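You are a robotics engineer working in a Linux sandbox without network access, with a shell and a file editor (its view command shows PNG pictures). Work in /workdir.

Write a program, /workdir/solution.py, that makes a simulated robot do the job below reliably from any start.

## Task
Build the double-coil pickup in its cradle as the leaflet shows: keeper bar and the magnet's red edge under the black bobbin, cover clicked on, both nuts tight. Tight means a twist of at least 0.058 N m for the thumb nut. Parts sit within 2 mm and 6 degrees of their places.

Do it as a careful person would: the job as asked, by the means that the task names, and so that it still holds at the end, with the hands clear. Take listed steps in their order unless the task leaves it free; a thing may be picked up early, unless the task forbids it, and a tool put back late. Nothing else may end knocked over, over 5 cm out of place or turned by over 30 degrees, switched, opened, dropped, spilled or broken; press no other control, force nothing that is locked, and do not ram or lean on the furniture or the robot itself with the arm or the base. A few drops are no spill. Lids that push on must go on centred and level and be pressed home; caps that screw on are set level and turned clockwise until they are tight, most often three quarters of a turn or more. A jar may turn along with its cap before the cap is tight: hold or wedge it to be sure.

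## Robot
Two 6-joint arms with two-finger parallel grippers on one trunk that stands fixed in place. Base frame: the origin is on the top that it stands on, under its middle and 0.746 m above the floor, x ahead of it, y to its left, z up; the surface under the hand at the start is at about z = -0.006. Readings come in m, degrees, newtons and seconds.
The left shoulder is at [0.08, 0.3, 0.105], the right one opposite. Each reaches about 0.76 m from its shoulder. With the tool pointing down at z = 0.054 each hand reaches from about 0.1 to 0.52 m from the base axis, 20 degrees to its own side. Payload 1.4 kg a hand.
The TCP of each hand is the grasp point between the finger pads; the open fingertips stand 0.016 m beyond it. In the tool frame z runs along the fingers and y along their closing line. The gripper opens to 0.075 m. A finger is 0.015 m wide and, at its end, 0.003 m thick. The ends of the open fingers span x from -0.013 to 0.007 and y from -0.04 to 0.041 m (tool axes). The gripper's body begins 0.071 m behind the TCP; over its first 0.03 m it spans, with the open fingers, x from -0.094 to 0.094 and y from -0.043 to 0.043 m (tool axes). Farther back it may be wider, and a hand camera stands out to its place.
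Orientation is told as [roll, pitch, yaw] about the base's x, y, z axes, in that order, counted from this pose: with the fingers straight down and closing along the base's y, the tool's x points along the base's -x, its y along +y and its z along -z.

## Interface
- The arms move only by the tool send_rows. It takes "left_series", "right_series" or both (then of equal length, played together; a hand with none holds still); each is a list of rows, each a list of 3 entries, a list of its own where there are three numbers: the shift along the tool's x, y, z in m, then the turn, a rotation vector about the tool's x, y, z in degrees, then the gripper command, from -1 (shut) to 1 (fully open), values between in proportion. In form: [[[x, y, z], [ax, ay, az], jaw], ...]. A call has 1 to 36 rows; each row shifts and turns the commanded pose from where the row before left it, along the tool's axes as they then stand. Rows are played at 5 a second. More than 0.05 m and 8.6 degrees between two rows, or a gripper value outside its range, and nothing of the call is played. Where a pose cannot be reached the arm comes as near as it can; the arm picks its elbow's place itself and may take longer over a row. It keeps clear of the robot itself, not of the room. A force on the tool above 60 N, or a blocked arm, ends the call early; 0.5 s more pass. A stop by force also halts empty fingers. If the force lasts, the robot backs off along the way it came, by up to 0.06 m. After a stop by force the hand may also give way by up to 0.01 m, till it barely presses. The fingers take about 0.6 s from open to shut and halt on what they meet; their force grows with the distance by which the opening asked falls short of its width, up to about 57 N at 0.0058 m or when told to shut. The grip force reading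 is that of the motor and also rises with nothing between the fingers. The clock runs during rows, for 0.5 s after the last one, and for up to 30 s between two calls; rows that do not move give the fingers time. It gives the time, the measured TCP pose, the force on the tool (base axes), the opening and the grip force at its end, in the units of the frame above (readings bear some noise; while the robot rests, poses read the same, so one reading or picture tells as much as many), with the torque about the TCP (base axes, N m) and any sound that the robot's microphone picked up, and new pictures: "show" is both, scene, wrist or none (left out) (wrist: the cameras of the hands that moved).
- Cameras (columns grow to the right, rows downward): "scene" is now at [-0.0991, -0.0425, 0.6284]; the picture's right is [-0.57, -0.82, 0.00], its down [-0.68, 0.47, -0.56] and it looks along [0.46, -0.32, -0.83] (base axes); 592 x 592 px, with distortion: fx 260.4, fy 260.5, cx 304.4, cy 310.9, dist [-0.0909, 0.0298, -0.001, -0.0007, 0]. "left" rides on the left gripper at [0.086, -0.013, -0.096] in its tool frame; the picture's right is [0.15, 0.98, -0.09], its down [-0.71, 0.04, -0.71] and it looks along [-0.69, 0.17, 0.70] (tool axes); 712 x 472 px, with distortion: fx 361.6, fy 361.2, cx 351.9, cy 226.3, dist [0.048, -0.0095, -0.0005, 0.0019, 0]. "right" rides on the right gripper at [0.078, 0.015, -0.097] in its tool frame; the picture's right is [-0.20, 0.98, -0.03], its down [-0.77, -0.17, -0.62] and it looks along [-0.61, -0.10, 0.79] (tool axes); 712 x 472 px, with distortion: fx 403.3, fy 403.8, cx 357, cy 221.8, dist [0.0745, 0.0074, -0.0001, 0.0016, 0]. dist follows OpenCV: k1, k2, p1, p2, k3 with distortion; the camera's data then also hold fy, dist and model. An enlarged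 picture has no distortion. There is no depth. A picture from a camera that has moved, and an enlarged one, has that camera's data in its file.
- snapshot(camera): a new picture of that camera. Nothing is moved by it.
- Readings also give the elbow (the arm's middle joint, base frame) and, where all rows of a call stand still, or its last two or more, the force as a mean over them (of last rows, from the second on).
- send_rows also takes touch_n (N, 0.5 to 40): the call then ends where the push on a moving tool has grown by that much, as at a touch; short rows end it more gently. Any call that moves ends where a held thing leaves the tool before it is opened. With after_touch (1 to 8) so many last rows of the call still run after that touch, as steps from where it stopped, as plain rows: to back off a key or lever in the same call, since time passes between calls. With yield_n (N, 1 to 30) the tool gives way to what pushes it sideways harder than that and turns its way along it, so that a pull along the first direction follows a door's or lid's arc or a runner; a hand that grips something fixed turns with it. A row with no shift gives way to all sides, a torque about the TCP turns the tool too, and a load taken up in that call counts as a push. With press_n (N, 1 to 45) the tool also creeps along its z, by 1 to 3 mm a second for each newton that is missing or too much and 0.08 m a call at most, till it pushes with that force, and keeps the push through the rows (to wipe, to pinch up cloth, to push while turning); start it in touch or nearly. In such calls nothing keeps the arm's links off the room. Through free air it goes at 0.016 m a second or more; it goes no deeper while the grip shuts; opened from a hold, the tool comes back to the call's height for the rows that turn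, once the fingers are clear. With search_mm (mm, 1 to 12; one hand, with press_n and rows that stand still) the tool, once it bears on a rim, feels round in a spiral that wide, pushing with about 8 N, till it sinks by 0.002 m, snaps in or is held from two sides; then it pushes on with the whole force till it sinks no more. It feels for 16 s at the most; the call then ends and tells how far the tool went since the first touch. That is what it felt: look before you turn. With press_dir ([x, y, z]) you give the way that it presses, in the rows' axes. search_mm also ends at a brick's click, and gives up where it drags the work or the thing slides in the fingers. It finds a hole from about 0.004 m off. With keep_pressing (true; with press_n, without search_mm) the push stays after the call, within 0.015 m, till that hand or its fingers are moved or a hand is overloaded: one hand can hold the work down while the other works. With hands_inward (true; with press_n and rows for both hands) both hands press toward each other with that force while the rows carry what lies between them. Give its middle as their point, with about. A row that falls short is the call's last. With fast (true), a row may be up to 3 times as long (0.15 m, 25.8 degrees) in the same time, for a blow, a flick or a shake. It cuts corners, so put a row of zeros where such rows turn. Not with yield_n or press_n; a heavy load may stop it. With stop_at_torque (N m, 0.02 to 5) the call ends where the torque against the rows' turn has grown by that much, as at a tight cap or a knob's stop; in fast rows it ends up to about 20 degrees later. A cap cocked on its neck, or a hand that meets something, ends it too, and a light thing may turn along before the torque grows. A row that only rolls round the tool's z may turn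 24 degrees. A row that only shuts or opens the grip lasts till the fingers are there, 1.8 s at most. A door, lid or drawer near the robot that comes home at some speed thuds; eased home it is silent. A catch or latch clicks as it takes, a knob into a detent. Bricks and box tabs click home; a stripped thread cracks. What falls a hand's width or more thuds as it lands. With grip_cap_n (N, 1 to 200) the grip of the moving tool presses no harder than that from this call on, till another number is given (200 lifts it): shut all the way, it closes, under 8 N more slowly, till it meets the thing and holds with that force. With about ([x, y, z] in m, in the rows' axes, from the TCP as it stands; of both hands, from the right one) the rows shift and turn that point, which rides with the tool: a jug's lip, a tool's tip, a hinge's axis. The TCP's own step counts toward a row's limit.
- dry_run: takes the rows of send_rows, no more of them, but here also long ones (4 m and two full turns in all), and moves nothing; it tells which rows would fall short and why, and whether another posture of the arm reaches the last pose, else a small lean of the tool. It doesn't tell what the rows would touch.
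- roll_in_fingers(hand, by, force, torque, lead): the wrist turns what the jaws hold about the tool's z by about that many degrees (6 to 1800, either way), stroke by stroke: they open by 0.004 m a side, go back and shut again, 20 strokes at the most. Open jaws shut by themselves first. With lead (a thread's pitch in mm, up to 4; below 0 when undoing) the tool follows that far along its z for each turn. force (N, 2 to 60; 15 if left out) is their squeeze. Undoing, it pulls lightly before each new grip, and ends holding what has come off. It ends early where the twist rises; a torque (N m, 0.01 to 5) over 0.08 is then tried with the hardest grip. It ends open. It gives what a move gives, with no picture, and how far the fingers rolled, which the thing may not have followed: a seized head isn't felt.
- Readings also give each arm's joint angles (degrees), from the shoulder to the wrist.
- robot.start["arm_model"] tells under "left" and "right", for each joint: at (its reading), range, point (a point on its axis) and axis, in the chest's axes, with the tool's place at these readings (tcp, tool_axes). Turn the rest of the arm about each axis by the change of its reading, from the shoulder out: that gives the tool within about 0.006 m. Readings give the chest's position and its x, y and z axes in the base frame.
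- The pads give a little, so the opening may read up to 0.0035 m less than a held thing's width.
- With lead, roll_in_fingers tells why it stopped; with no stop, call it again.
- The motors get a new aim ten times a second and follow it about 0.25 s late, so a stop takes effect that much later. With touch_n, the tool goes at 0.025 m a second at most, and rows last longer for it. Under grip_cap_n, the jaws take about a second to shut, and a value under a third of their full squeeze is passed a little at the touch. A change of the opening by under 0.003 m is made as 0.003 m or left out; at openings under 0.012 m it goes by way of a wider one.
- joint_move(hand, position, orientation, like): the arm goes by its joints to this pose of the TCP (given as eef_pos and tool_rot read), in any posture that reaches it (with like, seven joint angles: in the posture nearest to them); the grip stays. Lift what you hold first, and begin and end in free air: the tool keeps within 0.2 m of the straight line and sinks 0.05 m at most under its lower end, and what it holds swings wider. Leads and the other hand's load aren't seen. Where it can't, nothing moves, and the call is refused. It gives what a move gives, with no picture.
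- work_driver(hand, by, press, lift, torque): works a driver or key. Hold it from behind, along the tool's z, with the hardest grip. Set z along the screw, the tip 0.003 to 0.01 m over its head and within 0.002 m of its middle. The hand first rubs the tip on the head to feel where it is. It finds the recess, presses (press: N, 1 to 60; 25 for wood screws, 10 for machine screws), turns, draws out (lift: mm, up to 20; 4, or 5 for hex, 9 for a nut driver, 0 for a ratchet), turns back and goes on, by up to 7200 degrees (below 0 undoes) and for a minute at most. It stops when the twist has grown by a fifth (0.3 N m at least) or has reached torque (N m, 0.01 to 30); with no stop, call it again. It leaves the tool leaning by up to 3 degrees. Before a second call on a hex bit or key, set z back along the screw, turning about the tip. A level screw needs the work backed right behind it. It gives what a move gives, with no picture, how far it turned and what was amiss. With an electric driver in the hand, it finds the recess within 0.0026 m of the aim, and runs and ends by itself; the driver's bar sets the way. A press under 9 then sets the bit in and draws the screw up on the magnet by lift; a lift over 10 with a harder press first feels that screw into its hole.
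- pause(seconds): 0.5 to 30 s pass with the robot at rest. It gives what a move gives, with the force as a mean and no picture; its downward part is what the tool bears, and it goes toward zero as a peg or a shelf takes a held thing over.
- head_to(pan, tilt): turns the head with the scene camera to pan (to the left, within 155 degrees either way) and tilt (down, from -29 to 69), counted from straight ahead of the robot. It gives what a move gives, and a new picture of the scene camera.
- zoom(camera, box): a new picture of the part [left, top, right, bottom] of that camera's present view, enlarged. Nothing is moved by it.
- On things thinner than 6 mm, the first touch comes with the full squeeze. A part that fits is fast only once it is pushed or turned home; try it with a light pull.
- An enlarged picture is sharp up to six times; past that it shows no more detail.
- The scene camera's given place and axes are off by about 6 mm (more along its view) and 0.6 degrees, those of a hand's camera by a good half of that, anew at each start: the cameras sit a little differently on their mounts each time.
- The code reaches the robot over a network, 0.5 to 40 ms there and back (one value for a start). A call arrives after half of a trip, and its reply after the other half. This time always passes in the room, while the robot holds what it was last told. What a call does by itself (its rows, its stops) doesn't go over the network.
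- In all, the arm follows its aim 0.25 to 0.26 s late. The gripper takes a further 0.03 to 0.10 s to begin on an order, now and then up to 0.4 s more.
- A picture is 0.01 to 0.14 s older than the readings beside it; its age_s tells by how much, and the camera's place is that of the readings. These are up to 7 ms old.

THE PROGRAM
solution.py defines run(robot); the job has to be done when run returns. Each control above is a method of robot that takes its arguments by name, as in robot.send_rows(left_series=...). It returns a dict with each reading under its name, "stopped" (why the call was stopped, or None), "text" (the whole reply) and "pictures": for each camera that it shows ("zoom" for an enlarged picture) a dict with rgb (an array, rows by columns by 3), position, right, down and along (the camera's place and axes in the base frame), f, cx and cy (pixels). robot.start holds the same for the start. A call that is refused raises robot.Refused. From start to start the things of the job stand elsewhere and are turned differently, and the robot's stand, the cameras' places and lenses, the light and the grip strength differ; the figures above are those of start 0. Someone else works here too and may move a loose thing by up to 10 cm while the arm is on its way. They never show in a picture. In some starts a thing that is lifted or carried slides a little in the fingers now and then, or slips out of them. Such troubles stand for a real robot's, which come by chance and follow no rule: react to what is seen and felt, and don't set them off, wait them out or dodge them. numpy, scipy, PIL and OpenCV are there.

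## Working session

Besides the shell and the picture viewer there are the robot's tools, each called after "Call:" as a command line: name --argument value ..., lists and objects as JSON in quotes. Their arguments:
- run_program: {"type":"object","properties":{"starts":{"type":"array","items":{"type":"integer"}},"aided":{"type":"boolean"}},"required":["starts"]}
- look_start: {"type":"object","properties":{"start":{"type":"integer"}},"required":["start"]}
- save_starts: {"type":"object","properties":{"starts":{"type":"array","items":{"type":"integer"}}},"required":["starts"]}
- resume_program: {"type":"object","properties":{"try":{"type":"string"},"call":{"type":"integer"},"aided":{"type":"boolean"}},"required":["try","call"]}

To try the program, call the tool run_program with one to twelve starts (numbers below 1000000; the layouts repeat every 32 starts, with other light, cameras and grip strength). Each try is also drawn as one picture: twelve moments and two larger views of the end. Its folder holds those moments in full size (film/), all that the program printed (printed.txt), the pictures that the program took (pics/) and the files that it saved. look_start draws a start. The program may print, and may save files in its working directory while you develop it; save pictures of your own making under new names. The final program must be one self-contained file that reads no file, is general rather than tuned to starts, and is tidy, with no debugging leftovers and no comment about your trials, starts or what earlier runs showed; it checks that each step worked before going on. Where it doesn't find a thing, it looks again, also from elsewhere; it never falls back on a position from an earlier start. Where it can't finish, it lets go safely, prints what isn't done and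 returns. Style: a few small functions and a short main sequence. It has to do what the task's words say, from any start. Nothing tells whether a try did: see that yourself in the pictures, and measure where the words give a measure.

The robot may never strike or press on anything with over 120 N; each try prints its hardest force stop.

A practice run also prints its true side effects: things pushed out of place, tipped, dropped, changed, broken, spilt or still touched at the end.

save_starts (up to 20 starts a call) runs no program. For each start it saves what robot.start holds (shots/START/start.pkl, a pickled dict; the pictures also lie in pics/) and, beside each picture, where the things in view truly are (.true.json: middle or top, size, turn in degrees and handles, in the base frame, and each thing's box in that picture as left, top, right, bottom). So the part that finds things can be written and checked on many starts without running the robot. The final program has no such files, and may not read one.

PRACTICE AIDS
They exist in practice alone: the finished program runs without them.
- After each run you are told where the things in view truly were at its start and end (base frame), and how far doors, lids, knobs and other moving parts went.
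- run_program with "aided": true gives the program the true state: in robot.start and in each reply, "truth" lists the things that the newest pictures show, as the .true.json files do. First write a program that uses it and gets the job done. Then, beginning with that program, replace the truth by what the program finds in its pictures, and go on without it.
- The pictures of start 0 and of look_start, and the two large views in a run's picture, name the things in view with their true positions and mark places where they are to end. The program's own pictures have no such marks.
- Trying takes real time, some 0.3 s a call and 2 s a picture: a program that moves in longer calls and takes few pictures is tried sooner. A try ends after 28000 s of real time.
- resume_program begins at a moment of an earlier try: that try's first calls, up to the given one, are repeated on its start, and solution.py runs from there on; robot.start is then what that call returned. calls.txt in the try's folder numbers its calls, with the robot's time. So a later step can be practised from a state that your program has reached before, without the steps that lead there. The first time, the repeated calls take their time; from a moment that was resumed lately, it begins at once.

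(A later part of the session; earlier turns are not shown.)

```bash
cd /workdir && cat src/f_bench.py src/e_search.py
```

```text
# ---------------------------------------------------------------- what stands where

class Bench:
    """The cradle's pose, the fixed things round it, and the poses of the loose and the seated parts."""

    def __init__(self, cradle, facing):
        self.cradle, self.facing, self.neighbours = cradle, facing, []
        self.loose, self.seated, self.mistaken, self.colours = {}, {}, {}, {}

    def spot(self, x=0.0, y=0.0, z=0.0, yaw=0.0):
        """A pose given at nominal size in the cradle's frame."""
        return self.cradle @ shift(*np.array([x, y, z]) * Shape.scale) @ turn(z=yaw)

    def find_neighbours(self, view, robot_base):
        table = self.spot(z=TABLE)
        board, scale = best_size(view, NEXT_BOARD, table @ shift(-590), [1.5, 1.5, 0.1, 0.01, 0.01, 0.1])
        leaflet = locate(view, LEAFLET_CORNER, table @ shift(-210, 160), [55, 22, 0.1, 0.1, 0.1, 6], 3, 3000)
        DBG.log('neighbours', board.share, scale, leaflet.share, six_of(inv(table) @ leaflet.T))  #D
        self.neighbours = [(NEXT_BOARD.resized(scale), board.T), (LEAFLET, leaflet.T), (BIN, table),
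                           (LEAFLET, table @ shift(-817, 150)), (ROBOT_FEET, robot_base)]

    def built(self):
        return Group([(BASE, np.eye(4))] + [(part.shape, inv(self.cradle) @ T) for part, T in self.seated.items()])

    def solids(self, but=None):
        parts = [(part.shape, T) for part, T in {**self.loose, **self.seated}.items() if part is not but]
        return Group([(TABLE_TOP, self.spot(z=TABLE)), (WORK_BOARD, self.cradle)] + self.neighbours + parts)

    def follow_board(self, view):
        """Note where the work board stands now, with all that is on it."""
        spread = [3, 3, 0.01, 0.001, 0.001, 2]
        fit = locate(view, WORK_BOARD, self.cradle, spread)
        if fit.share < 0.5:
            leads = scan(view, CRADLE, [turn(z=yaw) for yaw in range(-135, -44, 5)], self.cradle[2, 3])
            fit = best([fit] + [locate(view, WORK_BOARD, T, spread) for T in leads[:4]])
        change = six_of(inv(self.cradle) @ fit.T) * [1, 1, 0, 0, 0, 1]
        DBG.log('board now', fit.share, change)  #D
        if fit.share > 0.4 and norm(change) > 1:
            way = self.cradle @ offset(change) @ inv(self.cradle)
            for parts in (self.loose, self.seated):
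                parts.update({part: way @ T for part, T in parts.items() if not self.beyond_board(T)})
            self.cradle = way @ self.cradle

    def beyond_board(self, T):
        return norm(np.maximum(np.abs((inv(self.cradle) @ T)[:2, 3]) / Shape.scale - (280, 100), 0))

    def on_rest(self, part, T, camera):
        rests = [self.spot(x, y, RESTS) for x, y in part.rests]
        apart = [norm(gap(rest, along_sight(T, camera, rest[2, 3]))[:3]) for rest in rests]
        return tilt_of(T) < 5 and min(apart, default=99) < 3 + part.size[0] / 8

    def resting(self, part, T, camera):
        """Pose T, slid along a camera's line of sight as far down as the part can lie in full view."""
        if self.on_rest(part, T, camera):
            return along_sight(T, camera, self.spot(z=RESTS)[2, 3])
        solids, rims = self.solids(part), part.shape.points(inv(part.middle))[::3]
        body = carry(part.middle, np.vstack([rims, rims * [1, 1, 0.3]]))
        for height in self.spot(z=TABLE)[2, 3] + np.arange(-2, 70, 0.5):
            points = carry(along_sight(T, camera, height), body)
            if solids.clearance(points).min() > -2 and solids.hides(points, camera[:3, 3], -2).mean() < 0.25:
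                return along_sight(T, camera, height + 1.75)
        return T

    def colour(self, view, part, T):
        """The colour along the part's nearest edge, or the magnet's red one, balanced by the board's wood."""
        length, width, height = np.array(part.size) * Shape.scale
        lines = [carry(T, np.linspace((-0.3 * length, y, z), (0.3 * length, y, z), 15))
                 for y in (width / 2 - 1.4, 1.4 - width / 2) for z in (height - 0.6, 0.6)]
        line = lines[0] if part is BAR_MAGNET else min(lines, key=lambda points: norm(points[7] - view.camera[:3, 3]))
        board = carry(self.spot(z=BOARD), [(x, y, 0) for x in range(-255, 256, 10) for y in range(-85, 86, 10)])
        board = board[view.sees(board) & ~self.solids().hides(board + [0, 0, 2], view.camera[:3, 3], 1)]
        wood = np.median(sample(view.rgb, view.project(board)), axis=0) if len(board) > 12 else WOOD
        rgb = np.median(sample(view.rgb, view.project(line)), axis=0) * WOOD / np.maximum(wood, 1)
        return cv2.cvtColor(np.float32([[rgb / max(255, rgb.max())]]), cv2.COLOR_RGB2Lab)[0, 0]

    def flat_under(self, part, T):
        """Whether the ground is all of one height under a part."""
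        places = part.shape.points(T)[::7, None] * [1, 1, 0]
        column = carry(shift(z=self.cradle[2, 3]), [(0, 0, z) for z in range(-20, 25, 3)])
        return np.ptp(np.sum(self.solids(part).clearance(places + column) < 0, axis=1)) == 0

    def identify(self, view, part, guess, reach):
        """The part's pose near a guess; the other way round only if the picture clearly tells so."""
        def twin(T):
            return T @ part.middle @ turn(*part.twin) @ inv(part.middle)

        def evidence(one):
            expected = norm(gap(guess, one.T)[3:]) < 90 and abs(fit.count - other.count) < 20
            return (one.share - 0.35 + 0.1 * expected) * one.count * (1 + part.tint(*self.colour(view, part, one.T)))

        guesses = (guess, twin(guess)) if part.twin else (guess,)
        fit = best(outline(view, part, T, reach, self.flat_under(part, guess)) for T in guesses)
        if part.twin is None:
            return fit
        other = refine(view, part.shape, twin(fit.T), [0.5, 0.5, 0.5, 0.2, 0.2, 0.2])
        DBG.log('twins', part.name, *[x for f in (fit, other) for x in (int(tilt_of(f.T)), f.share, f.count, evidence(f))])  #D
        return max(fit, other, key=evidence)

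    def leads(self, view, part):
        """Likely poses of a part in an overhead view: on the rests, level elsewhere, then on its side or tipped."""
        yield from (self.spot(x, y, RESTS, yaw) for yaw in (0, -12, 12, -24, 24) for x, y in part.rests)
        yaws = [turn(z=yaw) for yaw in range(0, 180, 6)]
        level = yaws[:1] if part.round else yaws
        tips = [turn(*carry(turn(z=yaw_of(self.cradle) + way), (20, 0, 0))) for way in range(0, 360, 90)]
        on_side = [yaw @ turn(x=face) for face in part.faces[1:2] for yaw in yaws]
        for k, attitudes in enumerate(filter(None, (level, on_side, [tip @ yaw for tip in tips for yaw in level]))):
            if (part.shape, k) not in view.leads:
                view.leads[part.shape, k] = scan(view, part.shape, [T @ inv(part.middle) for T in attitudes],
                                                 (self.spot(z=BOARD) @ part.middle)[2, 3])
            yield from view.leads[part.shape, k][:14]

    def search(self, view, part):
        """Look for a part all over an overhead view, and note where it lies."""
        others = [T for other, T in {**self.loose, **self.seated}.items() if other.shape is part.shape or other.round]
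        taken = [(T @ part.middle)[:3, 3] for T in others + self.mistaken.get(part, [])]
        fits = [Fit(None, 0.55)]
        k = -1  #D
        for lead in self.leads(view, part):
            k += 1  #D
            rough = locate(view, part.shape, lead, [3, 3, 2, 3, 3, 4], 1)
            if rough.share > 0.4 and (part is BAR_MAGNET or part.tint(*self.colour(view, part, rough.T))):
                fit = self.identify(view, part, self.resting(part, rough.T, view.camera), 2)
                apart = [norm(along_sight(fit.T @ part.middle, view.camera, at[2])[:3, 3] - at) for at in taken]
                DBG.log('  lead', k, rough.share, fit.share, fit.count, six_of(inv(self.cradle) @ fit.T).round(), self.colour(view, part, fit.T).round())  #D
                if part.tint(*self.colour(view, part, fit.T)) and min(apart, default=99) > 7:
                    on_rest = fit.share > 0.6 and self.on_rest(part, fit.T, view.camera)
                    fits.append(replace(fit, share=fit.share + 0.2 * on_rest - self.beyond_board(fit.T) / 2000))
                    if fits[-1].share > 0.8:
                        break
        if best(fits).T is not None:
            self.colours[part] = self.colour(view, part, best(fits).T)
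            self.loose[part] = self.resting(part, best(fits).T, view.camera)
            DBG.log('FOUND', part.name, k, np.array([f.share for f in fits[1:]]), six_of(inv(self.cradle) @ self.loose[part]).round(), self.colour(view, part, self.loose[part]).round())  #D

    def tell_bars_apart(self):
        """Of the two like bars, the yellower one is the maple spacer."""
        if self.colours[KEEPER][2] > self.colours[SPACER][2]:
            self.loose[KEEPER], self.loose[SPACER] = self.loose[SPACER], self.loose[KEEPER]

    def doubt(self, part):
        self.mistaken.setdefault(part, []).append(self.loose.pop(part))

    def free_spots(self, part):
        """Poses on the board or the table with flat, free room for the part and the fingers."""
        solids, radius = self.solids(part), part.size[0] / 2 + 8
        disc = np.array([(x, y, 0) for x in np.linspace(-1, 1, 21) for y in np.linspace(-1, 1, 21)])
        disc = disc[norm(disc) <= 1]
        spots = [self.spot(x, y, BOARD if y > -100 else TABLE) for x in range(-220, 221, 20) for y in range(-220, 61, 20)]
        return [T for T in spots if solids.clearance(carry(T, disc * (radius + 12) + [0, 0, 4])).min() > 3
                and solids.clearance(carry(T, disc * radius - [0, 0, 1])).max() < 0]


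# ---------------------------------------------------------------- ways to take a part

class Hold:
    """One arm's grip on a part: `pose` is the hand's in the part's frame."""

    def __init__(self, bench, arm, part, attitude):
        self.bench, self.arm, self.part, self.solids = bench, arm, part, bench.solids(part)
        points = part.shape.points(inv(part.middle @ attitude))
        _, y, z = points[np.abs(points[:, 0]) < (9 if part.round else 5)].T
        top = min(z[side * y > np.max(side * y) - 0.15].max() for side in BOTH)
        self.square = attitude[2, 2] > 0.999 and (part.round or abs(attitude[1, 1]) > 0.999)
        tips = (part.hold - part.size[2] / 2) * Shape.scale if self.square else top - 7.5
        self.pose = part.middle @ attitude @ shift(z=tips)
        self.slack = max(0.0, top - min(3.4, part.size[2] - 0.8) - tips)
        self.width, self.spare = np.ptp(y), 10.0
        eye = (inv(part.middle) @ self.pose @ arm.camera)[:3, 3]
        self.handicap = (arm.side == "left") + 0.2 * (abs(eye[2]) < 0.22 * norm(eye))
        self.seat = self.way_to_fit() if self.square and arm.side == "right" else None

    def cost(self, T):
        """How awkward the hold is for the arm with the part at T."""
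        hand = T @ self.pose
        lean = tilt_of(hand) / (39 if self.arm.side == "right" else 28)
        if lean > 1 or not 100 < self.arm.distance(hand) < 600:
            return np.inf
        room = self.solids.clearance(carry(hand, Fingers.BULK)).min()
        angles = self.arm.posture(hand, 6) if room > 5 else None
        if angles is None or self.arm.posture(hand @ shift(z=22), 3) is None:
            return np.inf
        return 1 + 0.5 * lean ** 2 + (angles[5] / 250) ** 2 + 4 / room + self.handicap

    def adapt(self, T):
        """Shift the grip, and narrow the opening, till the fingers have room; tells at what cost."""
        if self.cost(T) == np.inf:
            return np.inf
        options = [(0.1 * z + 0.1 * abs(x) + (10 - spare) ** 2 / 20, x, z, spare) for spare in (10, 7, 4)
                   for x in ((0,) if self.part.round else (0, -3, 3)) for z in np.linspace(0, self.slack, 5)]
        for extra, x, z, spare in sorted(options):
            skin = Fingers(min(WIDE_OPEN, self.width + spare)).skin
            if self.solids.clearance(carry(T @ self.pose @ shift(x, 0, z), skin)).min() > -0.3:
                cost = self.cost(T) + extra
                self.pose, self.spare = self.pose @ shift(x, 0, z), spare
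                return cost
        return np.inf

    def above(self, T, opening, least):
        """The hand's pose on its way down to the part, as low as fingers so wide open have room."""
        hands = [T @ self.pose @ shift(z=z) for z in range(least, 60, 3)]
        skin = Fingers(opening).skin
        return next((hand for hand in hands if self.solids.clearance(carry(hand, skin)).min() > 4), hands[-1])

    def way_to_fit(self):
        """The part's frame on the cradle if it can be fitted with this hold, else None."""
        for yaw in (90,) if self.part.round else (self.bench.facing, self.bench.facing + 180):
            turned = wrap(yaw - yaw_of(self.pose))
            seat = self.bench.spot(*self.part.at, yaw=turned)
            if (self.part is not BAR_MAGNET or abs(turned) < 90) and self.arm.posture(seat @ self.pose, 6) is not None:
                return seat
        return None


def holds_of(bench, arms, part):
    across = [turn(x=-face) @ lean for face in part.faces
              for lean in [turn(y=angle) for angle in (0, -18, 18, -36, 36)] + [turn(x=14), turn(x=-14)]]
    by_the_ends = [turn(x=-angle) @ turn(z=90) for angle in range(0, max(part.faces) + 1, 18)]
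    all_round = [turn(z=angle) for angle in (30, 60, 120, 150) if part.round]
    holds = [Hold(bench, arm, part, attitude @ turn(z=way))
             for arm in arms for attitude in across + by_the_ends + all_round for way in (0, 180)]
    return [hold for hold in holds if hold.width < WIDE_OPEN - 1.5]


def lay_downs(part, spot):
    """Pairs of the pose in which the part is let go on a spot, and the one into which it falls."""
    def on_spot(yaw, roll):
        T = turn(z=yaw) @ turn(x=roll) @ inv(part.middle)
        return spot @ shift(z=-part.shape.points(T)[:, 2].min()) @ T

    return [(on_spot(yaw, face + short), on_spot(yaw, face)) for yaw in range(0, 360, 30) for face in part.faces
            for short in (0, 18) if face + short <= max(part.faces)]


def plan(bench, arms, part, tried):
    """The next hold, and where to lay the part down with it if it has to be turned or handed on first."""
    T, holds = bench.loose[part], holds_of(bench, arms, part)
    first = np.array([hold.adapt(T) + 1.5 * tried[k] for k, hold in enumerate(holds)])
    left = np.array([np.inf if hold.seat is None else 0.0 for hold in holds])
    if np.min(first + left) < np.min(first) + 2.5:
        return holds, np.argmin(first + left), None
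    start = holds[np.argmin(first)].arm
    spots = sorted(bench.free_spots(part), key=lambda spot: abs(arms[0].distance(spot) - 300)
                   + 2 * max(0, start.distance(spot) - 380) + 0.2 * norm(gap(spot, T)[:3]))
    for spot in spots[:12:4] if np.isfinite(first).any() else []:
        pairs, remaining = lay_downs(part, spot), left
        put, take = (np.array([[hold.cost(pair[k]) for hold in holds] for pair in pairs]) for k in (0, 1))
        for _ in range(3):
            onward = put + np.min(take + remaining, axis=1, keepdims=True)
            remaining = np.minimum(remaining, onward.min(axis=0))
        k = np.argmin(first + onward.min(axis=0))
        if np.isfinite(first[k] + onward[:, k].min()):
            return holds, k, pairs[np.argmin(onward[:, k])]
    return holds, None, None


# ---------------------------------------------------------------- searching

def overhead(views, low, high, density=1.6):
    """Views from one viewpoint, joined into one that looks straight down on a stretch of the table."""
    eye = views[0].camera[:3, 3]
    axes = np.array([[0.0, -1, 0], [-1, 0, 0], [0, 0, -1]])
    f, (cy, cx) = density * eye[2], density * (np.array(high) - eye[:2])
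    size = tuple(int(v) for v in density * (np.array(high) - low)[::-1])
    joined = None
    for view in views:
        K = np.array([[view.focal[0], 0, view.centre[0]], [0, view.focal[1], view.centre[1]], [0, 0, 1]])
        H = K @ view.camera[:3, :3].T @ axes @ np.linalg.inv([[f, 0, cx], [0, f, cy], [0, 0, 1]])
        layers = np.dstack([view.rgb, np.ones(view.rgb.shape[:2])]).astype(np.float32)
        warped = cv2.warpPerspective(layers, H, size, flags=cv2.INTER_LINEAR | cv2.WARP_INVERSE_MAP)
        rgb, inside = warped[..., :3], warped[..., 3] > 0.999
        if joined is None:
            joined = rgb
        elif inside.any():
            joined[inside] = rgb[inside] * joined[inside].mean(0) / rgb[inside].mean(0)
    return View(dict(rgb=np.clip(joined, 0, 255).astype(np.uint8), f=f, cx=cx, cy=cy, position=eye / 1000,
                     right=axes[0], down=axes[1], along=axes[2]))


def scan(view, shape, attitudes, height):
    """Likely poses of a thing anywhere in an overhead view, best first, by correlating its edges."""
    cell, eye = 3, view.camera[:3, 3]
    field = (view.field(2) - 0.9 * cv2.GaussianBlur(view.field(2), (0, 0), 5))[::cell, ::cell]
    side, reach = int(view.focal[0] / cell / 3.2), int(0.7 * norm(shape.rims[:, :3]).max() + 8)
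    field = np.pad(field, [(reach, reach + side)] * 2 + [(0, 0)])
    peaks = []
    for block in np.ndindex(*-(-view.size // (cell * side))):
        column, row = np.array(block) * side
        patch = field[row:row + side + 2 * reach, column:column + side + 2 * reach]
        middle = (np.array([column, row]) + side / 2) * cell
        scores = []
        for attitude in attitudes:
            T = shift(*view.ground(middle, height)) @ attitude
            points, directions = shape.edges(carry(inv(T), eye))
            pixels, normals = view.trace(carry(T, points), directions @ T[:3, :3].T)
            u, v = np.clip(np.rint((pixels - middle) / cell).astype(int) + reach, 0, 2 * reach).T
            template = np.zeros((2 * reach + 1, 2 * reach + 1, 2), np.float32)
            np.add.at(template, (v, u), doubled(normals) * telling(directions)[:, None])
            scores.append(cv2.matchTemplate(patch, template, cv2.TM_CCORR))
        top, which = np.max(scores, axis=0), np.argmax(scores, axis=0)
        for v, u in np.argwhere((top == cv2.dilate(top, np.ones((5, 5)))) & (top > 0.04)):
            place = view.ground(np.array([column + u, row + v]) * cell, height)
            peaks.append((top[v, u], shift(*place) @ attitudes[which[v, u]]))
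    poses = np.array([T for _, T in sorted(peaks, key=lambda peak: -peak[0])]).reshape(-1, 4, 4)
    return poses[view.sees(poses[:, :3, 3])]


def best_size(view, shape, guess, spread):
    """The fit of a thing whose size is known only to some percent, and its scale."""
    fits = [(locate(view, shape.resized(scale), guess, spread, 1), scale) for scale in np.arange(0.9, 1.11, 0.015)]
    return max(fits, key=lambda pair: pair[0].share)


def find_cradle(view):
    """The cradle's pose and the things' scale, supposing the table to be at its usual height."""
    attitudes = [turn(z=yaw) for yaw in range(-135, -44, 5)]
    guesses = [T for scale in (0.95, 1, 1.05) for T in scan(view, CRADLE.resized(scale), attitudes, 18)[:1]]
    fits = [best_size(view, WORK_BOARD, T, [2, 2, 2, 0.4, 0.4, 2]) for T in guesses]
    return max(fits, key=lambda pair: pair[0].share)


def lying(part, T):
    """A level frame at the part's middle with x along it, and the face on which it about lies."""
    roll = np.degrees(np.arctan2(T[2, 1], T[2, 2]))
    face = min(part.faces, key=lambda angle: abs(wrap(roll - angle)))
    return shift(*(T @ part.middle)[:3, 3]) @ turn(z=yaw_of(T)), face


def outline(view, part, guess, reach, flat):
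    """Fit a part within a reach of a guess: level, on another face, or tipped, which is unlikely on flat ground."""
    def fitted(T, face, slant, times, penalty):
        within = turn(x=face) @ inv(part.middle)
        fit = locate(view, Group([(part.shape, within)]), T, [reach, reach, 0.7 * reach, slant, slant, 5], times)
        return Fit(fit.T @ within, fit.share - penalty, fit.count)

    level, face = lying(part, guess)
    fits, unlikely = [fitted(level, face, 0.5, 3, 0)], 0.22 if flat or part.size[1] < 13 else 0.06
    if fits[0].share < 0.7:
        fits += [fitted(level, other, 0.5, 2, 0.03) for other in part.faces if abs(other - face) == 90]
    if best(fits).share + unlikely < 0.92:
        tips = [level @ turn(*carry(turn(z=way), (20, 0, 0))) for way in range(0, 360, 45)]
        nearby = [T @ part.middle @ turn(x=-face) for T in (guess, fits[0].T)]
        fits += [fitted(T, face, 7, 1, unlikely) for T in nearby + tips]
    return best(fits)
```

```bash
cd /workdir && cat src/g_job.py
```

```text
# ---------------------------------------------------------------- getting about

class Worker:
    """Moves the arms about the bench, finds the parts and takes them."""

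    PARKING = {"right": (-124, 400, 130), "left": (25, 210, 130)}

    def __init__(self, robot):
        self.robot = robot
        self.right, self.left = self.arms = Arm(robot, "right"), Arm(robot, "left")
        self.bench = self.robot_base = self.busy = self.hold = self.held = None
        self.tried, self.gaps = Counter(), defaultdict(list)

    def park(self, arm):
        end = arm.around(*(-85, 230, 130) if self.hold and arm is self.right else self.PARKING[arm.side])
        drawn = arm.around(arm.bearing(arm.hand), 230, 130)
        stops = [*(self.route(arm, drawn) if self.bench else [drawn]), arm.drawn_in(end, 230), end]
        arm.go(*map(arm.within_reach, stops))
        self.busy = None

    def route(self, arm, target):
        """Stops that lead up and over everything, with the arm drawn in where something tall is in the way."""
        def stops(distance):
            tops = [arm.drawn_in(shift(z=max(0.0, clear - T[2, 3])) @ T, distance) for T in ends]
            return [arm.within_reach(T) for T in (ends[0], *tops, ends[1])]

        def room(stops):
            bulk = [carry(arm.truly(aim, angles, arm.errors), Fingers.BULK) for angles, aim in arm.way_to(stops)]
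            return min(8.0, round(self.bench.solids().clearance(np.vstack(bulk)).min()))

        clear, ends = self.bench.spot(z=SCREW_TOP)[2, 3] + 28, [arm.hand @ shift(z=10), target]
        return max(map(stops, (np.inf, 300, 230, 180) if self.busy else (230, 180)), key=room)

    def travel(self, arm, target, run_in=20.0):
        """Cross over to the target, and come in along the fingers."""
        if self.busy not in (arm, None):
            self.park(self.busy)
        stops, self.busy = self.route(arm, target @ shift(z=run_in)), arm
        arm.go(*stops)
        arm.run_in(target)

    def survey(self):
        """The whole table, by the head's camera."""
        if self.busy:
            self.park(self.busy)
        plain = self.robot.snapshot(camera="scene")["pictures"]["scene"]
        whole = View(plain)
        boxes = [frame(plain, whole.camera, box(shift(x, y), 280, 250), 6)
                 for x in (130, 400) for y in (-600, -360, -120, 120)]
        tiles = [View(self.robot.zoom(camera="scene", box=corners)["pictures"]["zoom"]) for corners in boxes]
        return overhead([whole] + tiles, (-40, -730), (570, 290))

    def aligned(self, view):
        view.blockers = [(arm.bulk(), np.eye(4), 0) for arm in self.arms]
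        view.move(self.robot_base)
        self.bench.follow_board(view)
        if not self.bench.neighbours:
            self.bench.find_neighbours(view, self.robot_base)
        view.blockers += [(shape, T, -4) for shape, T in self.bench.neighbours if shape in (LEAFLET, ROBOT_FEET)]
        return view

    def look_round(self):
        """Overhead views of the table: by the head's camera, then by the hand's from several places."""
        yield self.aligned(self.survey())
        arm = self.right
        for x, y in ((x, y) for y in (-30, -170) for x in (0, 140, 280, -140, -280)):
            place = self.bench.spot(x, y, 65)
            self.travel(arm, arm.around(arm.bearing(place), np.clip(arm.distance(place), 160, 400), place[2, 3]), 5)
            close, middle = arm.look(box(arm.hand, 400, 400), 1), arm.hand[:2, 3]
            view = overhead([close], middle - 170, middle + 170)
            view.blockers = close.blockers + [(shape, T, 0) for shape, T in self.bench.neighbours[1:]]
            yield view

    def calibrate(self, arm):
        """Learn the arm's errors by looking at the cradle from several postures."""
        side = self.bench.spot(z=PLATE, yaw=self.bench.facing)
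        ahead = shift(*side[:3, 3]) @ turn(z=arm.bearing(side))
        across = ahead @ turn(z=-72 if self.bench.facing else 72)
        self.travel(arm, arm.drawn_in(ahead @ shift(z=70), 380))
        arm.learn_fingers()
        arm.learn_errors(self.bench.cradle)
        for stop in (across @ shift(-15, 0, 50), across @ shift(-100, 0, 55), ahead @ shift(50, 0, 70) @ turn(x=18),
                     ahead @ shift(-30, 0, 45) @ turn(-15, -15), side @ shift(-90, 0, 55), side @ shift(-10, 0, 35)):
            stop = arm.drawn_in(stop, 380)
            room = self.bench.solids().clearance(carry(stop, Fingers.BULK)).min()
            if arm.distance(stop) > 110 and arm.posture(stop) is not None and room > 10:
                arm.go(stop)
                arm.learn_errors(self.bench.cradle)
        if len(arm.sights) < 3:
            raise Trouble("the hand's camera does not make out the cradle")

    def feel_scale(self):
        """Touch the base plate: its true distance from the camera tells the size of all things."""
        arm, bench = self.right, self.bench
        arm.open_to(30)
        arm.go(bench.spot(z=PLATE + 30, yaw=bench.facing))
        arm.run_in(bench.spot(z=PLATE + 7, yaw=bench.facing))
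        arm.learn_errors(bench.cradle)
        if not arm.sink(bench.spot(z=PLATE - 8, yaw=bench.facing), TOUCH + 2):
            arm.learn_errors(bench.cradle, touching=True)
        arm.camera = turn(*arm.errors[13:16]) @ arm.camera
        arm.errors[13:16] = 0
        arm.go(arm.hand @ shift(z=30))

    def get_ready(self):
        """Find the cradle, learn the right arm's errors on it, and note where the parts lie."""
        for arm in self.arms:
            self.park(arm)
        for pan in (-20, -35, -5):
            self.robot.head_to(pan=pan, tilt=58)
            view = self.survey()
            fit, scale = find_cradle(view)
            DBG.log('cradle', fit.share, scale, six_of(fit.T)); DBG.keep('scene', view)  #D
            if fit.share > 0.4:
                break
        else:
            raise Trouble("the cradle is not to be seen")
        facing = 180 * (abs(wrap(yaw_of(fit.T) + 180 - self.right.bearing(fit.T))) < 106)
        self.bench, Shape.scale = Bench(shift(*fit.T[:3, 3]) @ turn(z=yaw_of(fit.T)), facing), scale
        self.bench.find_neighbours(view, np.eye(4))
        self.calibrate(self.right)
        self.feel_scale()
        guess = shift(*gap(view.camera, fit.T)[:3] * (Shape.scale / scale - 1)) @ fit.T
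        fit = locate(view, WORK_BOARD, guess, [2, 2, 2, 0.3, 0.3, 0.5])
        self.robot_base, self.bench.neighbours = self.bench.cradle @ inv(fit.T), []
        DBG.log('board', fit.share, six_of(self.robot_base))  #D
        view = self.aligned(view)
        view.blockers = view.blockers[2:]
        for part in PARTS:
            self.bench.search(view, part)
        DBG.pic('parts', view, [(p.shape, T) for p, T in self.bench.loose.items()] + [(WORK_BOARD, self.bench.cradle)])  #D
        for bar in {KEEPER, SPACER} - set(self.bench.loose):
            self.find(bar)
        self.bench.tell_bars_apart()

    def find(self, part):
        for view in self.look_round():
            self.bench.search(view, part)
            if part not in self.bench.loose and self.bench.mistaken.pop(part, None):
                self.bench.search(view, part)
            DBG.pic('find', view, [(p.shape, T) for p, T in self.bench.loose.items()]); DBG.keep('find', view, bench=DBG.bench(self.bench))  #D
            if part in self.bench.loose:
                return
        raise Trouble("the " + part.name + " is not to be seen")

    def hover(self, hold):
        """Look at the part from close by. True if it lies as expected."""
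        arm, part, bench = hold.arm, hold.part, self.bench
        expected = bench.loose[part]
        if not arm.sights:
            self.calibrate(arm)
        arm.trim, arm.jaw = np.zeros(6), WIDE_OPEN
        self.travel(arm, hold.above(expected, WIDE_OPEN, 24))
        view = arm.look(part.corners(expected, 18), 5)
        fit = bench.identify(view, part, expected, 4)
        if fit.share < 0.55:
            fit = best([fit, bench.identify(view, part, expected, 10)])
        change = gap(expected @ part.middle, fit.T @ part.middle)
        DBG.log('hover', part.name, fit.share, change.round(1), 'tilt', tilt_of(fit.T)); DBG.pic('hover', view, [(part.shape, fit.T)], '%.2f' % fit.share); DBG.keep('hover', view, guess=expected, part=part.name, bench=DBG.bench(bench))  #D
        if fit.share < 0.45:
            bench.doubt(part)
            return False
        alike = norm(change[:3]) < 12 and norm(change[3:5] if part.round else change[3:]) < 8
        bench.loose[part] = along_sight(fit.T, view.camera, expected[2, 3]) if alike and part.round else fit.T
        return alike

    def measure(self, arm, part, guess):
        view = arm.look(part.corners(guess, 6), 5)
        slant = 0.3 if abs(guess[2, 2]) > 0.999 else 1.5
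        fit = locate(view, part.shape, guess, [1.5, 1.5, 1.5, slant, slant, 1])
        DBG.log('measure', part.name, fit.share, six_of(inv(guess) @ fit.T), 'z', (inv(self.bench.cradle) @ fit.T)[2, 3] / Shape.scale); DBG.pic('measure', view, [(part.shape, fit.T)], '%.2f' % fit.share); DBG.keep('measure', view, guess=guess, part=part.name, fit=fit.T)  #D
        if fit.share < 0.35:
            raise Trouble("the " + part.name + " has moved")
        return along_sight(fit.T, view.camera, guess[2, 3]) if part.round else fit.T

    def pick(self, hold):
        """Grip the part. A small one's height is felt, since a picture tells it poorly."""
        arm, part, T = hold.arm, hold.part, self.bench.loose[hold.part]
        arm.jaw = min(WIDE_OPEN, hold.width + 30)
        arm.run_in(hold.above(T, arm.jaw, 8))
        T = self.measure(arm, part, T)
        arm.open_to(hold.width + hold.spare)
        if part.round and hold.square and T[2, 2] > 0.99:
            if not arm.sink(T @ hold.pose @ shift(z=-25), step=2.5):
                arm.trim[2] -= np.clip(hold.solids.clearance(carry(arm.hand, Fingers(arm.jaw).skin)).min(), -3, 3)
            DBG.log('ground', arm.trim[2], arm.push)  #D
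            arm.go(T @ hold.pose @ shift(z=4), stride=8)
            T = self.measure(arm, part, T)
        grasp = T @ hold.pose
        arm.sink(grasp, step=3)
        arm.settle(grasp, 1.0, 0.8)
        if gap(grasp, arm.hand)[2] > 5:
            raise Trouble("the fingers do not get down to the " + part.name)
        for attempt in range(5):
            if attempt:
                arm.open_to(hold.width + hold.spare)
                arm.nudge([0, 0, np.clip(gap(arm.hand, grasp)[2], -2, 2), 0, 0, 0])
            arm.grip(25)
            miss = six_of(inv(grasp) @ arm.hand)
            DBG.log('gripped', arm.opening, hold.width, miss, arm.push)  #D
            exact = hold.square and part.floor - part.hold > part.entry - 3
            if abs(miss[2]) < (0.6 if exact else 1.5) or (miss[2] > 0 and arm.push > TOUCH + 1):
                break
        if not -3 < arm.opening - hold.width < 1.2:
            raise Trouble("the fingers missed the " + part.name)
        del self.bench.loose[part]
        self.hold, self.held = hold, inv(hold.pose @ offset(miss * [1, 0, 1, 0, 1, 0]))

    def release(self, arm):
        self.hold = None
        arm.open_to(arm.opening + 8)
        arm.go(arm.within_reach(arm.hand @ shift(z=20)), stride=8)

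    def lay_down(self, let_go, resting):
        arm, part = self.hold.arm, self.hold.part
        hand = let_go @ inv(self.held)
        self.travel(arm, shift(z=12) @ hand, 10)
        arm.sink(shift(z=-8) @ hand, step=2)
        DBG.log('laid', gap(hand, arm.hand).round(1), arm.push)  #D
        self.bench.loose[part] = resting
        self.release(arm)

    def fetch(self, part):
        """Take the part in a hold that can fit it, laying it down and taking it anew where needed."""
        for _ in range(12):
            if part not in self.bench.loose:
                self.find(part)
            holds, k, lay_down = plan(self.bench, self.arms, part, self.tried)
            if k is None:
                self.bench.doubt(part)
                continue
            DBG.log('PLAN', part.name, k, holds[k].arm.side, six_of(holds[k].pose).round(), 'spare', holds[k].spare, 'lean', tilt_of(self.bench.loose[part] @ holds[k].pose), lay_down and six_of(inv(self.bench.cradle) @ lay_down[0]).round())  #D
            self.tried[k] += 0.2
            if self.hover(holds[k]):
                self.tried[k] += 0.8
                self.pick(holds[k])
                self.tried.clear()
                if lay_down is None:
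                    return
                self.lay_down(*lay_down)
        raise Trouble("the " + part.name + " cannot be taken")
```

```bash
cd /workdir && cat src/h_build.py src/i_run.py; cat e.py dbg.py build.py S L M
```

```text
# ---------------------------------------------------------------- building

class Builder(Worker):
    """Fits the parts onto the base plate."""

    def register(self, view):
        """Correct the hand's pose, and the view's, by where the work is seen."""
        arm, built, cradle = self.right, self.bench.built(), self.bench.cradle
        fit = locate(view, built, cradle, [1.2, 1.2, 0.4, 0.15, 0.15, 0.5], 2)
        if fit.share < 0.5:
            fit = best([fit, locate(view, built, cradle, [3, 3, 0.6, 0.2, 0.2, 1], 4)])
        DBG.pic('work', view, [(built, fit.T)] + [b[:2] for b in view.blockers[1:]], '%.2f' % fit.share); DBG.fit = fit  #D
        if fit.share < 0.3:
            self.aligned(self.survey())
            raise Trouble("the work is not where it was")
        view.move(cradle @ inv(fit.T))
        arm.trim = gap(arm.truly(arm.read, arm.angles, arm.errors), view.camera @ inv(arm.camera))

    def look_at_work(self, points):
        self.right.trim *= [1, 1, 0, 0, 0, 0]
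        return self.right.look(np.vstack([box(self.bench.cradle, 104, 50, 0, 25), points]))

    def watch(self, part):
        """One picture tells how the part sits in the fingers, and where the hand is over the work."""
        arm = self.right
        if arm.opening < self.hold.width - 3.5:
            raise Trouble("the " + part.name + " has left the fingers")
        view = self.look_at_work(part.corners(arm.hand @ self.held, 2))
        DBG.keep('watch', view, part=part.name, hand=arm.hand, held=self.held, bench=DBG.bench(self.bench))  #D
        model = Group([(part.shape, self.held)])
        own = locate(view, model, arm.hand, [1, 0.3, 0.5, 0.4, 1, 0.4])
        slid = locate(view, model, arm.hand, [4, 0.3, 3, 0.5, 8, 0.5], 1 if own.share > 0.7 else 4, 800)
        if slid.share > own.share + 0.12:
            DBG.log('SLID', own.share, slid.share, six_of(inv(arm.hand) @ slid.T))  #D
            held = self.held = inv(arm.hand) @ slid.T @ self.held
        else:
            held = inv(arm.hand) @ own.T @ self.held
        view.blockers.append((part.shape, arm.hand @ held, 0.8))
        self.register(view)
        DBG.log('watch', own.share, slid.share, 'held', six_of(held @ inv(self.held))[[0, 1, 2, 4]].round(1), DBG.fit.share, 'trim', arm.trim[:3].round(1), 'off', six_of(inv(self.hold.seat) @ arm.hand @ held).round(1), 'F', arm.push)  #D
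        return held

    def insert(self, part):
        """Set the part down on its guides, lifting it and aiming anew until it goes on."""
        arm, seat, entry = self.right, self.hold.seat, part.entry * Shape.scale
        self.travel(arm, seat @ shift(z=entry + 8) @ inv(self.held))
        for k in range(20):
            held = self.watch(part)
            lowest = max(part.seat * Shape.scale, part.floor * Shape.scale + held[2, 3])
            x, y, z = (inv(seat) @ arm.hand @ held)[:3, 3]
            if lowest > entry - 1.3:
                if z < lowest + 2 and norm([x / 2, y]) < 0.3 + 0.01 * k:
                    break
                arm.settle(seat @ shift(z=lowest + 1.2) @ inv(held), 0.3, 0.6)
            elif z < entry - 1.3 and norm([x, y]) < 1.5:
                apart = self.bench.cradle[:3, 1] * np.sign(part.at[1]) * 0.7 * (part.shape is BAR)
                arm.sink(shift(*apart) @ seat @ shift(z=lowest) @ inv(held), TOUCH + 2, 2)
                break
            else:
                aim = seat @ shift(*carry(turn(z=137.5 * k), [0.3 * np.sqrt(max(0, k - 2)), 0, 0]))
                arm.settle(aim @ shift(z=entry + 1.7) @ inv(held), 0.45, 0.9)
                if k:
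                    arm.sink(aim @ shift(z=entry - 2.5) @ inv(held))
        else:
            raise Trouble("the " + part.name + " does not go on")
        DBG.log('SUNK', part.name, 'pecks', k, six_of(inv(seat) @ arm.hand @ held).round(1), arm.push)  #D
        if part.shape is NUT:
            self.stroke(part, -100, arm.hand[2, 3] - 2)
        self.release(arm)

    def inspect(self, part, yaw):
        """The part's pose on the work."""
        arm, bench, seat = self.right, self.bench, self.bench.spot(*part.at, part.seat)
        arm.jaw = WIDE_OPEN
        for viewpoint in (bench.spot(z=44, yaw=yaw), bench.spot(*part.at, 56, yaw)):
            arm.go(viewpoint)
            view = self.look_at_work(box(bench.cradle, 112, 60, 0, 30))
            DBG.keep('inspect', view, part=part.name, bench=DBG.bench(bench))  #D
            view.blockers.append((part.shape, seat, 1.0))
            self.register(view)
            view.blockers[-1] = (bench.built(), bench.cradle, -0.5)
            fit = best(locate(view, part.shape, seat @ shift(z=z), [0.7, 0.7, 1.5, 2, 2, 1], 2) for z in (0, 3))
            DBG.log('INSPECT', part.name, DBG.fit.share, fit.share, fit.count, six_of(inv(seat) @ fit.T).round(1), bench.colour(view, part, fit.T).round()); DBG.pic('inspect', view, [(part.shape, fit.T)], '%.2f' % fit.share)  #D
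            if fit.share > 0.48 and (part is not BAR_MAGNET or part.tint(*bench.colour(view, part, fit.T))):
                return fit.T
        raise Trouble("the " + part.name + " is not on its place")

    def press(self, part, force, along, yaw):
        arm = self.right
        top = self.bench.spot(part.at[0] + along, part.at[1], part.seat + part.size[2], yaw)
        arm.open_to(part.pushers * Shape.scale)
        arm.run_in(top @ shift(z=10))
        arm.settle(top @ shift(z=8), 0.7, 1.5)
        arm.sink(top @ shift(z=-3), step=2)
        arm.sink(top @ shift(z=-12), force, 4 + force / 12)
        DBG.log('pressed', arm.push, arm.heard_snap)  #D
        arm.follow([top @ shift(z=15)], stride=8)

    def press_home(self, part):
        """Check that the part is in its place, pressing it down while it stands high or has yet to click."""
        bench, seat = self.bench, self.bench.spot(*part.at, part.seat)
        yaw = 90 * round(yaw_of(inv(seat) @ self.right.hand) / 90)
        bench.loose[part] = seat
        for along in (0, -15, 15, None):
            bench.loose[part] = self.inspect(part, yaw)
            miss = six_of(inv(seat) @ bench.loose[part])
            placed = part.round or (miss[2] < 2.2 and norm(miss[:2]) < 1.6 and norm(miss[3:]) < 5)
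            if placed and (part is not PICKUP_COVER or self.right.heard_snap or along is None):
                del bench.loose[part]
                play = np.array([1, 1, part.shape is NUT, 0, 0, 1]) * (part is not PICKUP_COVER)
                bench.seated[part] = seat @ offset(miss * play)
                return
            if along is not None:
                self.press(part, (50 if along else 42) if part is PICKUP_COVER else 8, along, yaw)
        raise Trouble("the " + part.name + " does not go down")

    def fit(self, part):
        self.fetch(part)
        self.insert(part)
        self.press_home(part)

    def persist(self, step, part):
        """Do a step; after a mishap, free the fingers, look at the bench anew and begin again."""
        for attempts_left in range(7, -1, -1):
            try:
                if attempts_left < 7:
                    self.free_fingers()
                return step(part)
            except (Trouble, self.robot.Refused) as trouble:
                DBG.log('TROUBLE', trouble)  #D
                if not attempts_left:
                    raise trouble

    def free_fingers(self):
        """Lay what is still held on a free spot, or else open and draw back."""
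        arm = self.busy
        if self.hold and arm.opening > self.hold.width - 3.5:
            part = self.hold.part
            self.aligned(self.survey())
            spots = sorted(self.bench.free_spots(part), key=lambda spot: abs(arm.distance(spot) - 280))
            pairs = [pair for spot in spots[:3] for pair in lay_downs(part, spot)]
            self.lay_down(*min(pairs, key=lambda pair: self.hold.cost(pair[0])))
        elif arm:
            self.release(arm)

    def stroke(self, nut, roll, height, pace=16):
        """Turn the hand about the nut's screw till the wrist has that roll."""
        arm = self.right
        axis = shift(*self.bench.spot(*nut.at)[:2, 3], height)
        start = wrap(yaw_of(arm.hand) - arm.bearing(axis))
        yaws = arm.bearing(axis) + np.linspace(start, roll, int(abs(roll - start) / pace) + 2)
        arm.follow([axis @ turn(z=yaw) for yaw in yaws[1:]], fast=True)
        return axis @ turn(z=yaws[-1])

    def nut_gap(self, nut):
        """How far the nut stands over the ring. The ring also tells where the hand is."""
        arm, ring = self.right, self.bench.seated[MOUNTING_RING]
        view = arm.look(box(self.bench.spot(*nut.at), 30, 30, 15, 35), 6)
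        DBG.keep('nut', view, part=nut.name, bench=DBG.bench(self.bench))  #D
        view.blockers.append((NUT, self.bench.spot(*nut.at, nut.seat + 1), 2.5))
        found, on_ring = locate(view, RING, ring, [1.5, 1.5, 0.3, 0.1, 0.1, 0.5]), shift(*np.r_[nut.at, 5] * Shape.scale)
        view.blockers.pop()
        seat = found.T @ on_ring
        if found.share > 0.4:
            arm.trim[:2] += 0.6 * gap(seat, ring @ on_ring)[:2]
        fit = locate(view, NUT, seat @ shift(z=1), [0.4, 0.4, 2, 0.1, 0.1, 0.1])
        seen, eye = (carry(inv(seat), T[:3, 3]) for T in (fit.T, view.camera))
        DBG.pic('nut', view, [(NUT, fit.T), (RING, found.T)], '%.2f' % fit.share); DBG.fit = (found.share, fit.share)  #D
        return seen[2] - eye[2] * (seen[:2] @ eye[:2]) / (eye[:2] @ eye[:2])

    def tighten(self, nut):
        """Turn the nut clockwise, stroke by stroke, until it stands still on the ring and the pads slip on it."""
        arm, gaps = self.right, self.gaps[nut]
        height = self.bench.spot(z=nut.floor)[2, 3]
        arm.jaw = 22
        self.travel(arm, self.bench.spot(*nut.at, 40, 90), 5)
        self.register(self.look_at_work(nut.corners(self.bench.seated[nut])))
        arm.run_in(self.bench.spot(*nut.at, nut.floor + 2, 90))
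        for _ in range(30):
            start = self.stroke(nut, 100, height + 0.5, 21)
            gaps.append(self.nut_gap(nut))
            DBG.log('gap', gaps[-1], DBG.nut(self.bench, nut), six_of(inv(self.bench.spot(*nut.at)) @ arm.hand)[:3].round(1), np.array(DBG.fit), arm.trim[:3].round(1))  #D
            if len(gaps) > 5 and np.median(gaps[-6:-3]) < min(gaps[0] - 1, np.median(gaps[-3:]) + 0.25):
                self.bench.seated[nut] = self.bench.spot(*nut.at, nut.seat)
                return self.release(arm)
            arm.settle(start @ shift(z=-0.5), 1.2, 1.2)
            arm.grip(28)
            with suppress(Trouble):
                self.stroke(nut, -100, arm.hand[2, 3] - 1.5)
            arm.open_to(22)
        raise Trouble("the " + nut.name + " does not come down")


def run(robot):
    builder = Builder(robot)
    to_do = [(builder.fit, part) for part in PARTS] + [(builder.tighten, nut) for nut in (RIGHT_NUT, LEFT_NUT)]
    try:
        builder.get_ready()
        while to_do:
            builder.persist(*to_do[0])
            to_do.pop(0)
    except (Trouble, robot.Refused) as trouble:
        print(f"Stopped: {trouble}. Not done:", ", ".join(f"{step.__name__} the {part.name}" for step, part in to_do))
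        with suppress(Trouble):
            builder.free_fingers()
    if builder.busy:
        builder.park(builder.busy)
_run=run
def run(robot):
    import traceback
    try:_run(DBG.start(robot))
    except Exception:DBG.log('CRASH',traceback.format_exc());print(traceback.format_exc()[-600:])
    DBG.log('spent',{k:round(v) for k,v in DBG.spent.items()},time.time()-DBG.t0)
import pickle,time,os
class DBG:
    limit=1900;spent={};f=None;n=0;t0=time.time();on=False;truth={};robot=None;t=0
    @classmethod
    def start(c,robot):
        c.on=True;c.f=open('log.txt','w',buffering=1);c.m=open('moves.txt','w',buffering=1);os.makedirs('dbg',exist_ok=True);c.robot=robot;c.calls=0
        np.set_printoptions(suppress=True,linewidth=200,precision=2)
        c.see(robot.start)
        class Wrap:
            start=robot.start;Refused=robot.Refused
            def __getattr__(s,k):
                def call(**kw):
                    t0=time.time();d=getattr(robot,k)(**kw);c.spent[k]=c.spent.get(k,0)+time.time()-t0;c.calls+=1;c.see(d);c.t=d.get('t',c.t)
                    x=[l for l in d['text'].split('\n') if not l.startswith(('t:','left_','right_','chest','head','right joints','left joints')) and 'times; it has' not in l]
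                    if x and k!='dry_run':c.log('TEXT',k,' | '.join(x)[:400])
                    if c.t>c.limit:raise TimeoutError
                    return d
                return call
        return Wrap()
    @classmethod
    def see(c,d):
        new={}
        for t in d.get('truth') or []:new.setdefault(t['name'],[]).append(t)
        c.truth.update(new)
    @classmethod
    def log(c,*a):
        if c.on:print(f'[{c.calls} {c.t:.0f}s]',*[round(float(x),2) if isinstance(x,(float,np.floating)) else x for x in a],file=c.f)
    @classmethod
    def move(c,arm,aim):
        if c.on:print(c.calls,arm.side[0],'hand',six_of(arm.hand).round(1),'lag',gap(aim,arm.read).round(1),'F',arm.reply[arm.side+'_contact_force'],'w',round(arm.opening,1),arm.reply[arm.side+'_finger_force'],file=c.m)
    @classmethod
    def pic(c,tag,view,items,text=''):
        if not c.on:return
        c.n+=1;im=view.rgb.copy()
        for shape,T in items:
            b=view.blockers;view.blockers=[x for x in b if not (x[0] is shape and norm(x[1][:3,3]-T[:3,3])<3)];P,D=view.edges(shape,T);view.blockers=b
            if not len(P):continue
            m=view.match(carry(T,P),D@T[:3,:3].T,0)
            for p,g in zip(view.project(carry(T,P)),m):cv2.circle(im,(int(round(p[0]*16)),int(round(p[1]*16))),10,(0,255,0) if g>.15 else (255,0,255),-1,cv2.LINE_AA,4)
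        t=f'{c.calls} {tag} {text}';cv2.putText(im,t,(3,16),0,.6,(0,0,0),3);cv2.putText(im,t,(3,16),0,.6,(255,255,0),1)
        cv2.imwrite(f'dbg/{c.calls:04d}_{tag.replace(" ","_")}.jpg',im[...,::-1])
    @classmethod
    def keep(c,tag,view,**kw):
        if c.on:pickle.dump(dict(png=cv2.imencode('.png',view.rgb)[1],focal=view.focal,centre=view.centre,camera=view.camera,scale=Shape.scale,truth=c.truth,
            blockers=[(c.name(s),T,m) for s,T,m in view.blockers],**kw),open(f'dbg/{c.calls:04d}_{tag.replace(" ","_")}.pkl','wb'))
    @classmethod
    def name(c,s):
        return s.half*2 if isinstance(s,Fingers) else ([k for k,v in globals().items() if v is s]+[None])[0]
    @classmethod
    def bench(c,b):
        return dict(cradle=b.cradle,facing=b.facing,loose={p.name:T for p,T in b.loose.items()},seated={p.name:T for p,T in b.seated.items()},
                    neighbours=[(c.name(s) or s.scale,T) for s,T in b.neighbours])
    @classmethod
    def nut(c,b,nut):
        if 'thumb nut' not in c.truth:return ''
        t=min(c.truth['thumb nut'],key=lambda t:norm(np.array(t['centre'][:2])*1000-b.spot(*nut.at)[:2,3]))
        return t['foot_top_z'][0],t['yaw']
import sys,glob
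src=''.join(open(f).read() for f in sorted(glob.glob('/workdir/src/*.py')))
if sys.argv[1]=='final':
    src=''.join(l for l in src.splitlines(True) if not l.rstrip().endswith('#D')).rstrip()+'\n'
else:
    src+=open('/workdir/dbg.py').read()+''.join(open(f).read() for f in sys.argv[2:])
compile(src,'solution.py','exec');open('/workdir/solution.py','w').write(src);print(len(src.splitlines()),'lines')
#!/bin/bash
# S start : short story
/workdir/L $1 "${2:-PLAN|hover|SLID|laid|TROUBLE|TEXT|CRASH|Error}" 400 | grep -v snapshot | sed -E 's/^\[([0-9]+) [0-9]+s\]/\1/; s/(PLAN [a-z ]+ [0-9]+ [a-z]+) \[[^]]*\]/\1/; s/ bobbin//; s/-0\. /0 /g; s/\. / /g; s/\.\]/]/g' | cut -c1-${3:-120}
#!/bin/bash
# L start [grep pattern] : newest log of that start
R=$(ls -d /workdir/runs/*_start$1 | tail -1); grep -E "${2:-.}" $R/log.txt | grep -vE "  lead |twins" | sed 's/  */ /g; s/\[ /[/g; s/ \]/]/g' | cut -c1-${3:-220}
#!/bin/bash
R=$(ls -d /workdir/runs/*_start$1 | tail -1); awk -v a=$2 -v b=$3 '$1>=a && $1<=b' $R/moves.txt | sed 's/  */ /g; s/\[ /[/g; s/ \]/]/g; s/ r hand//; s/-0\. /0 /g; s/\. / /g; s/,//g'
```

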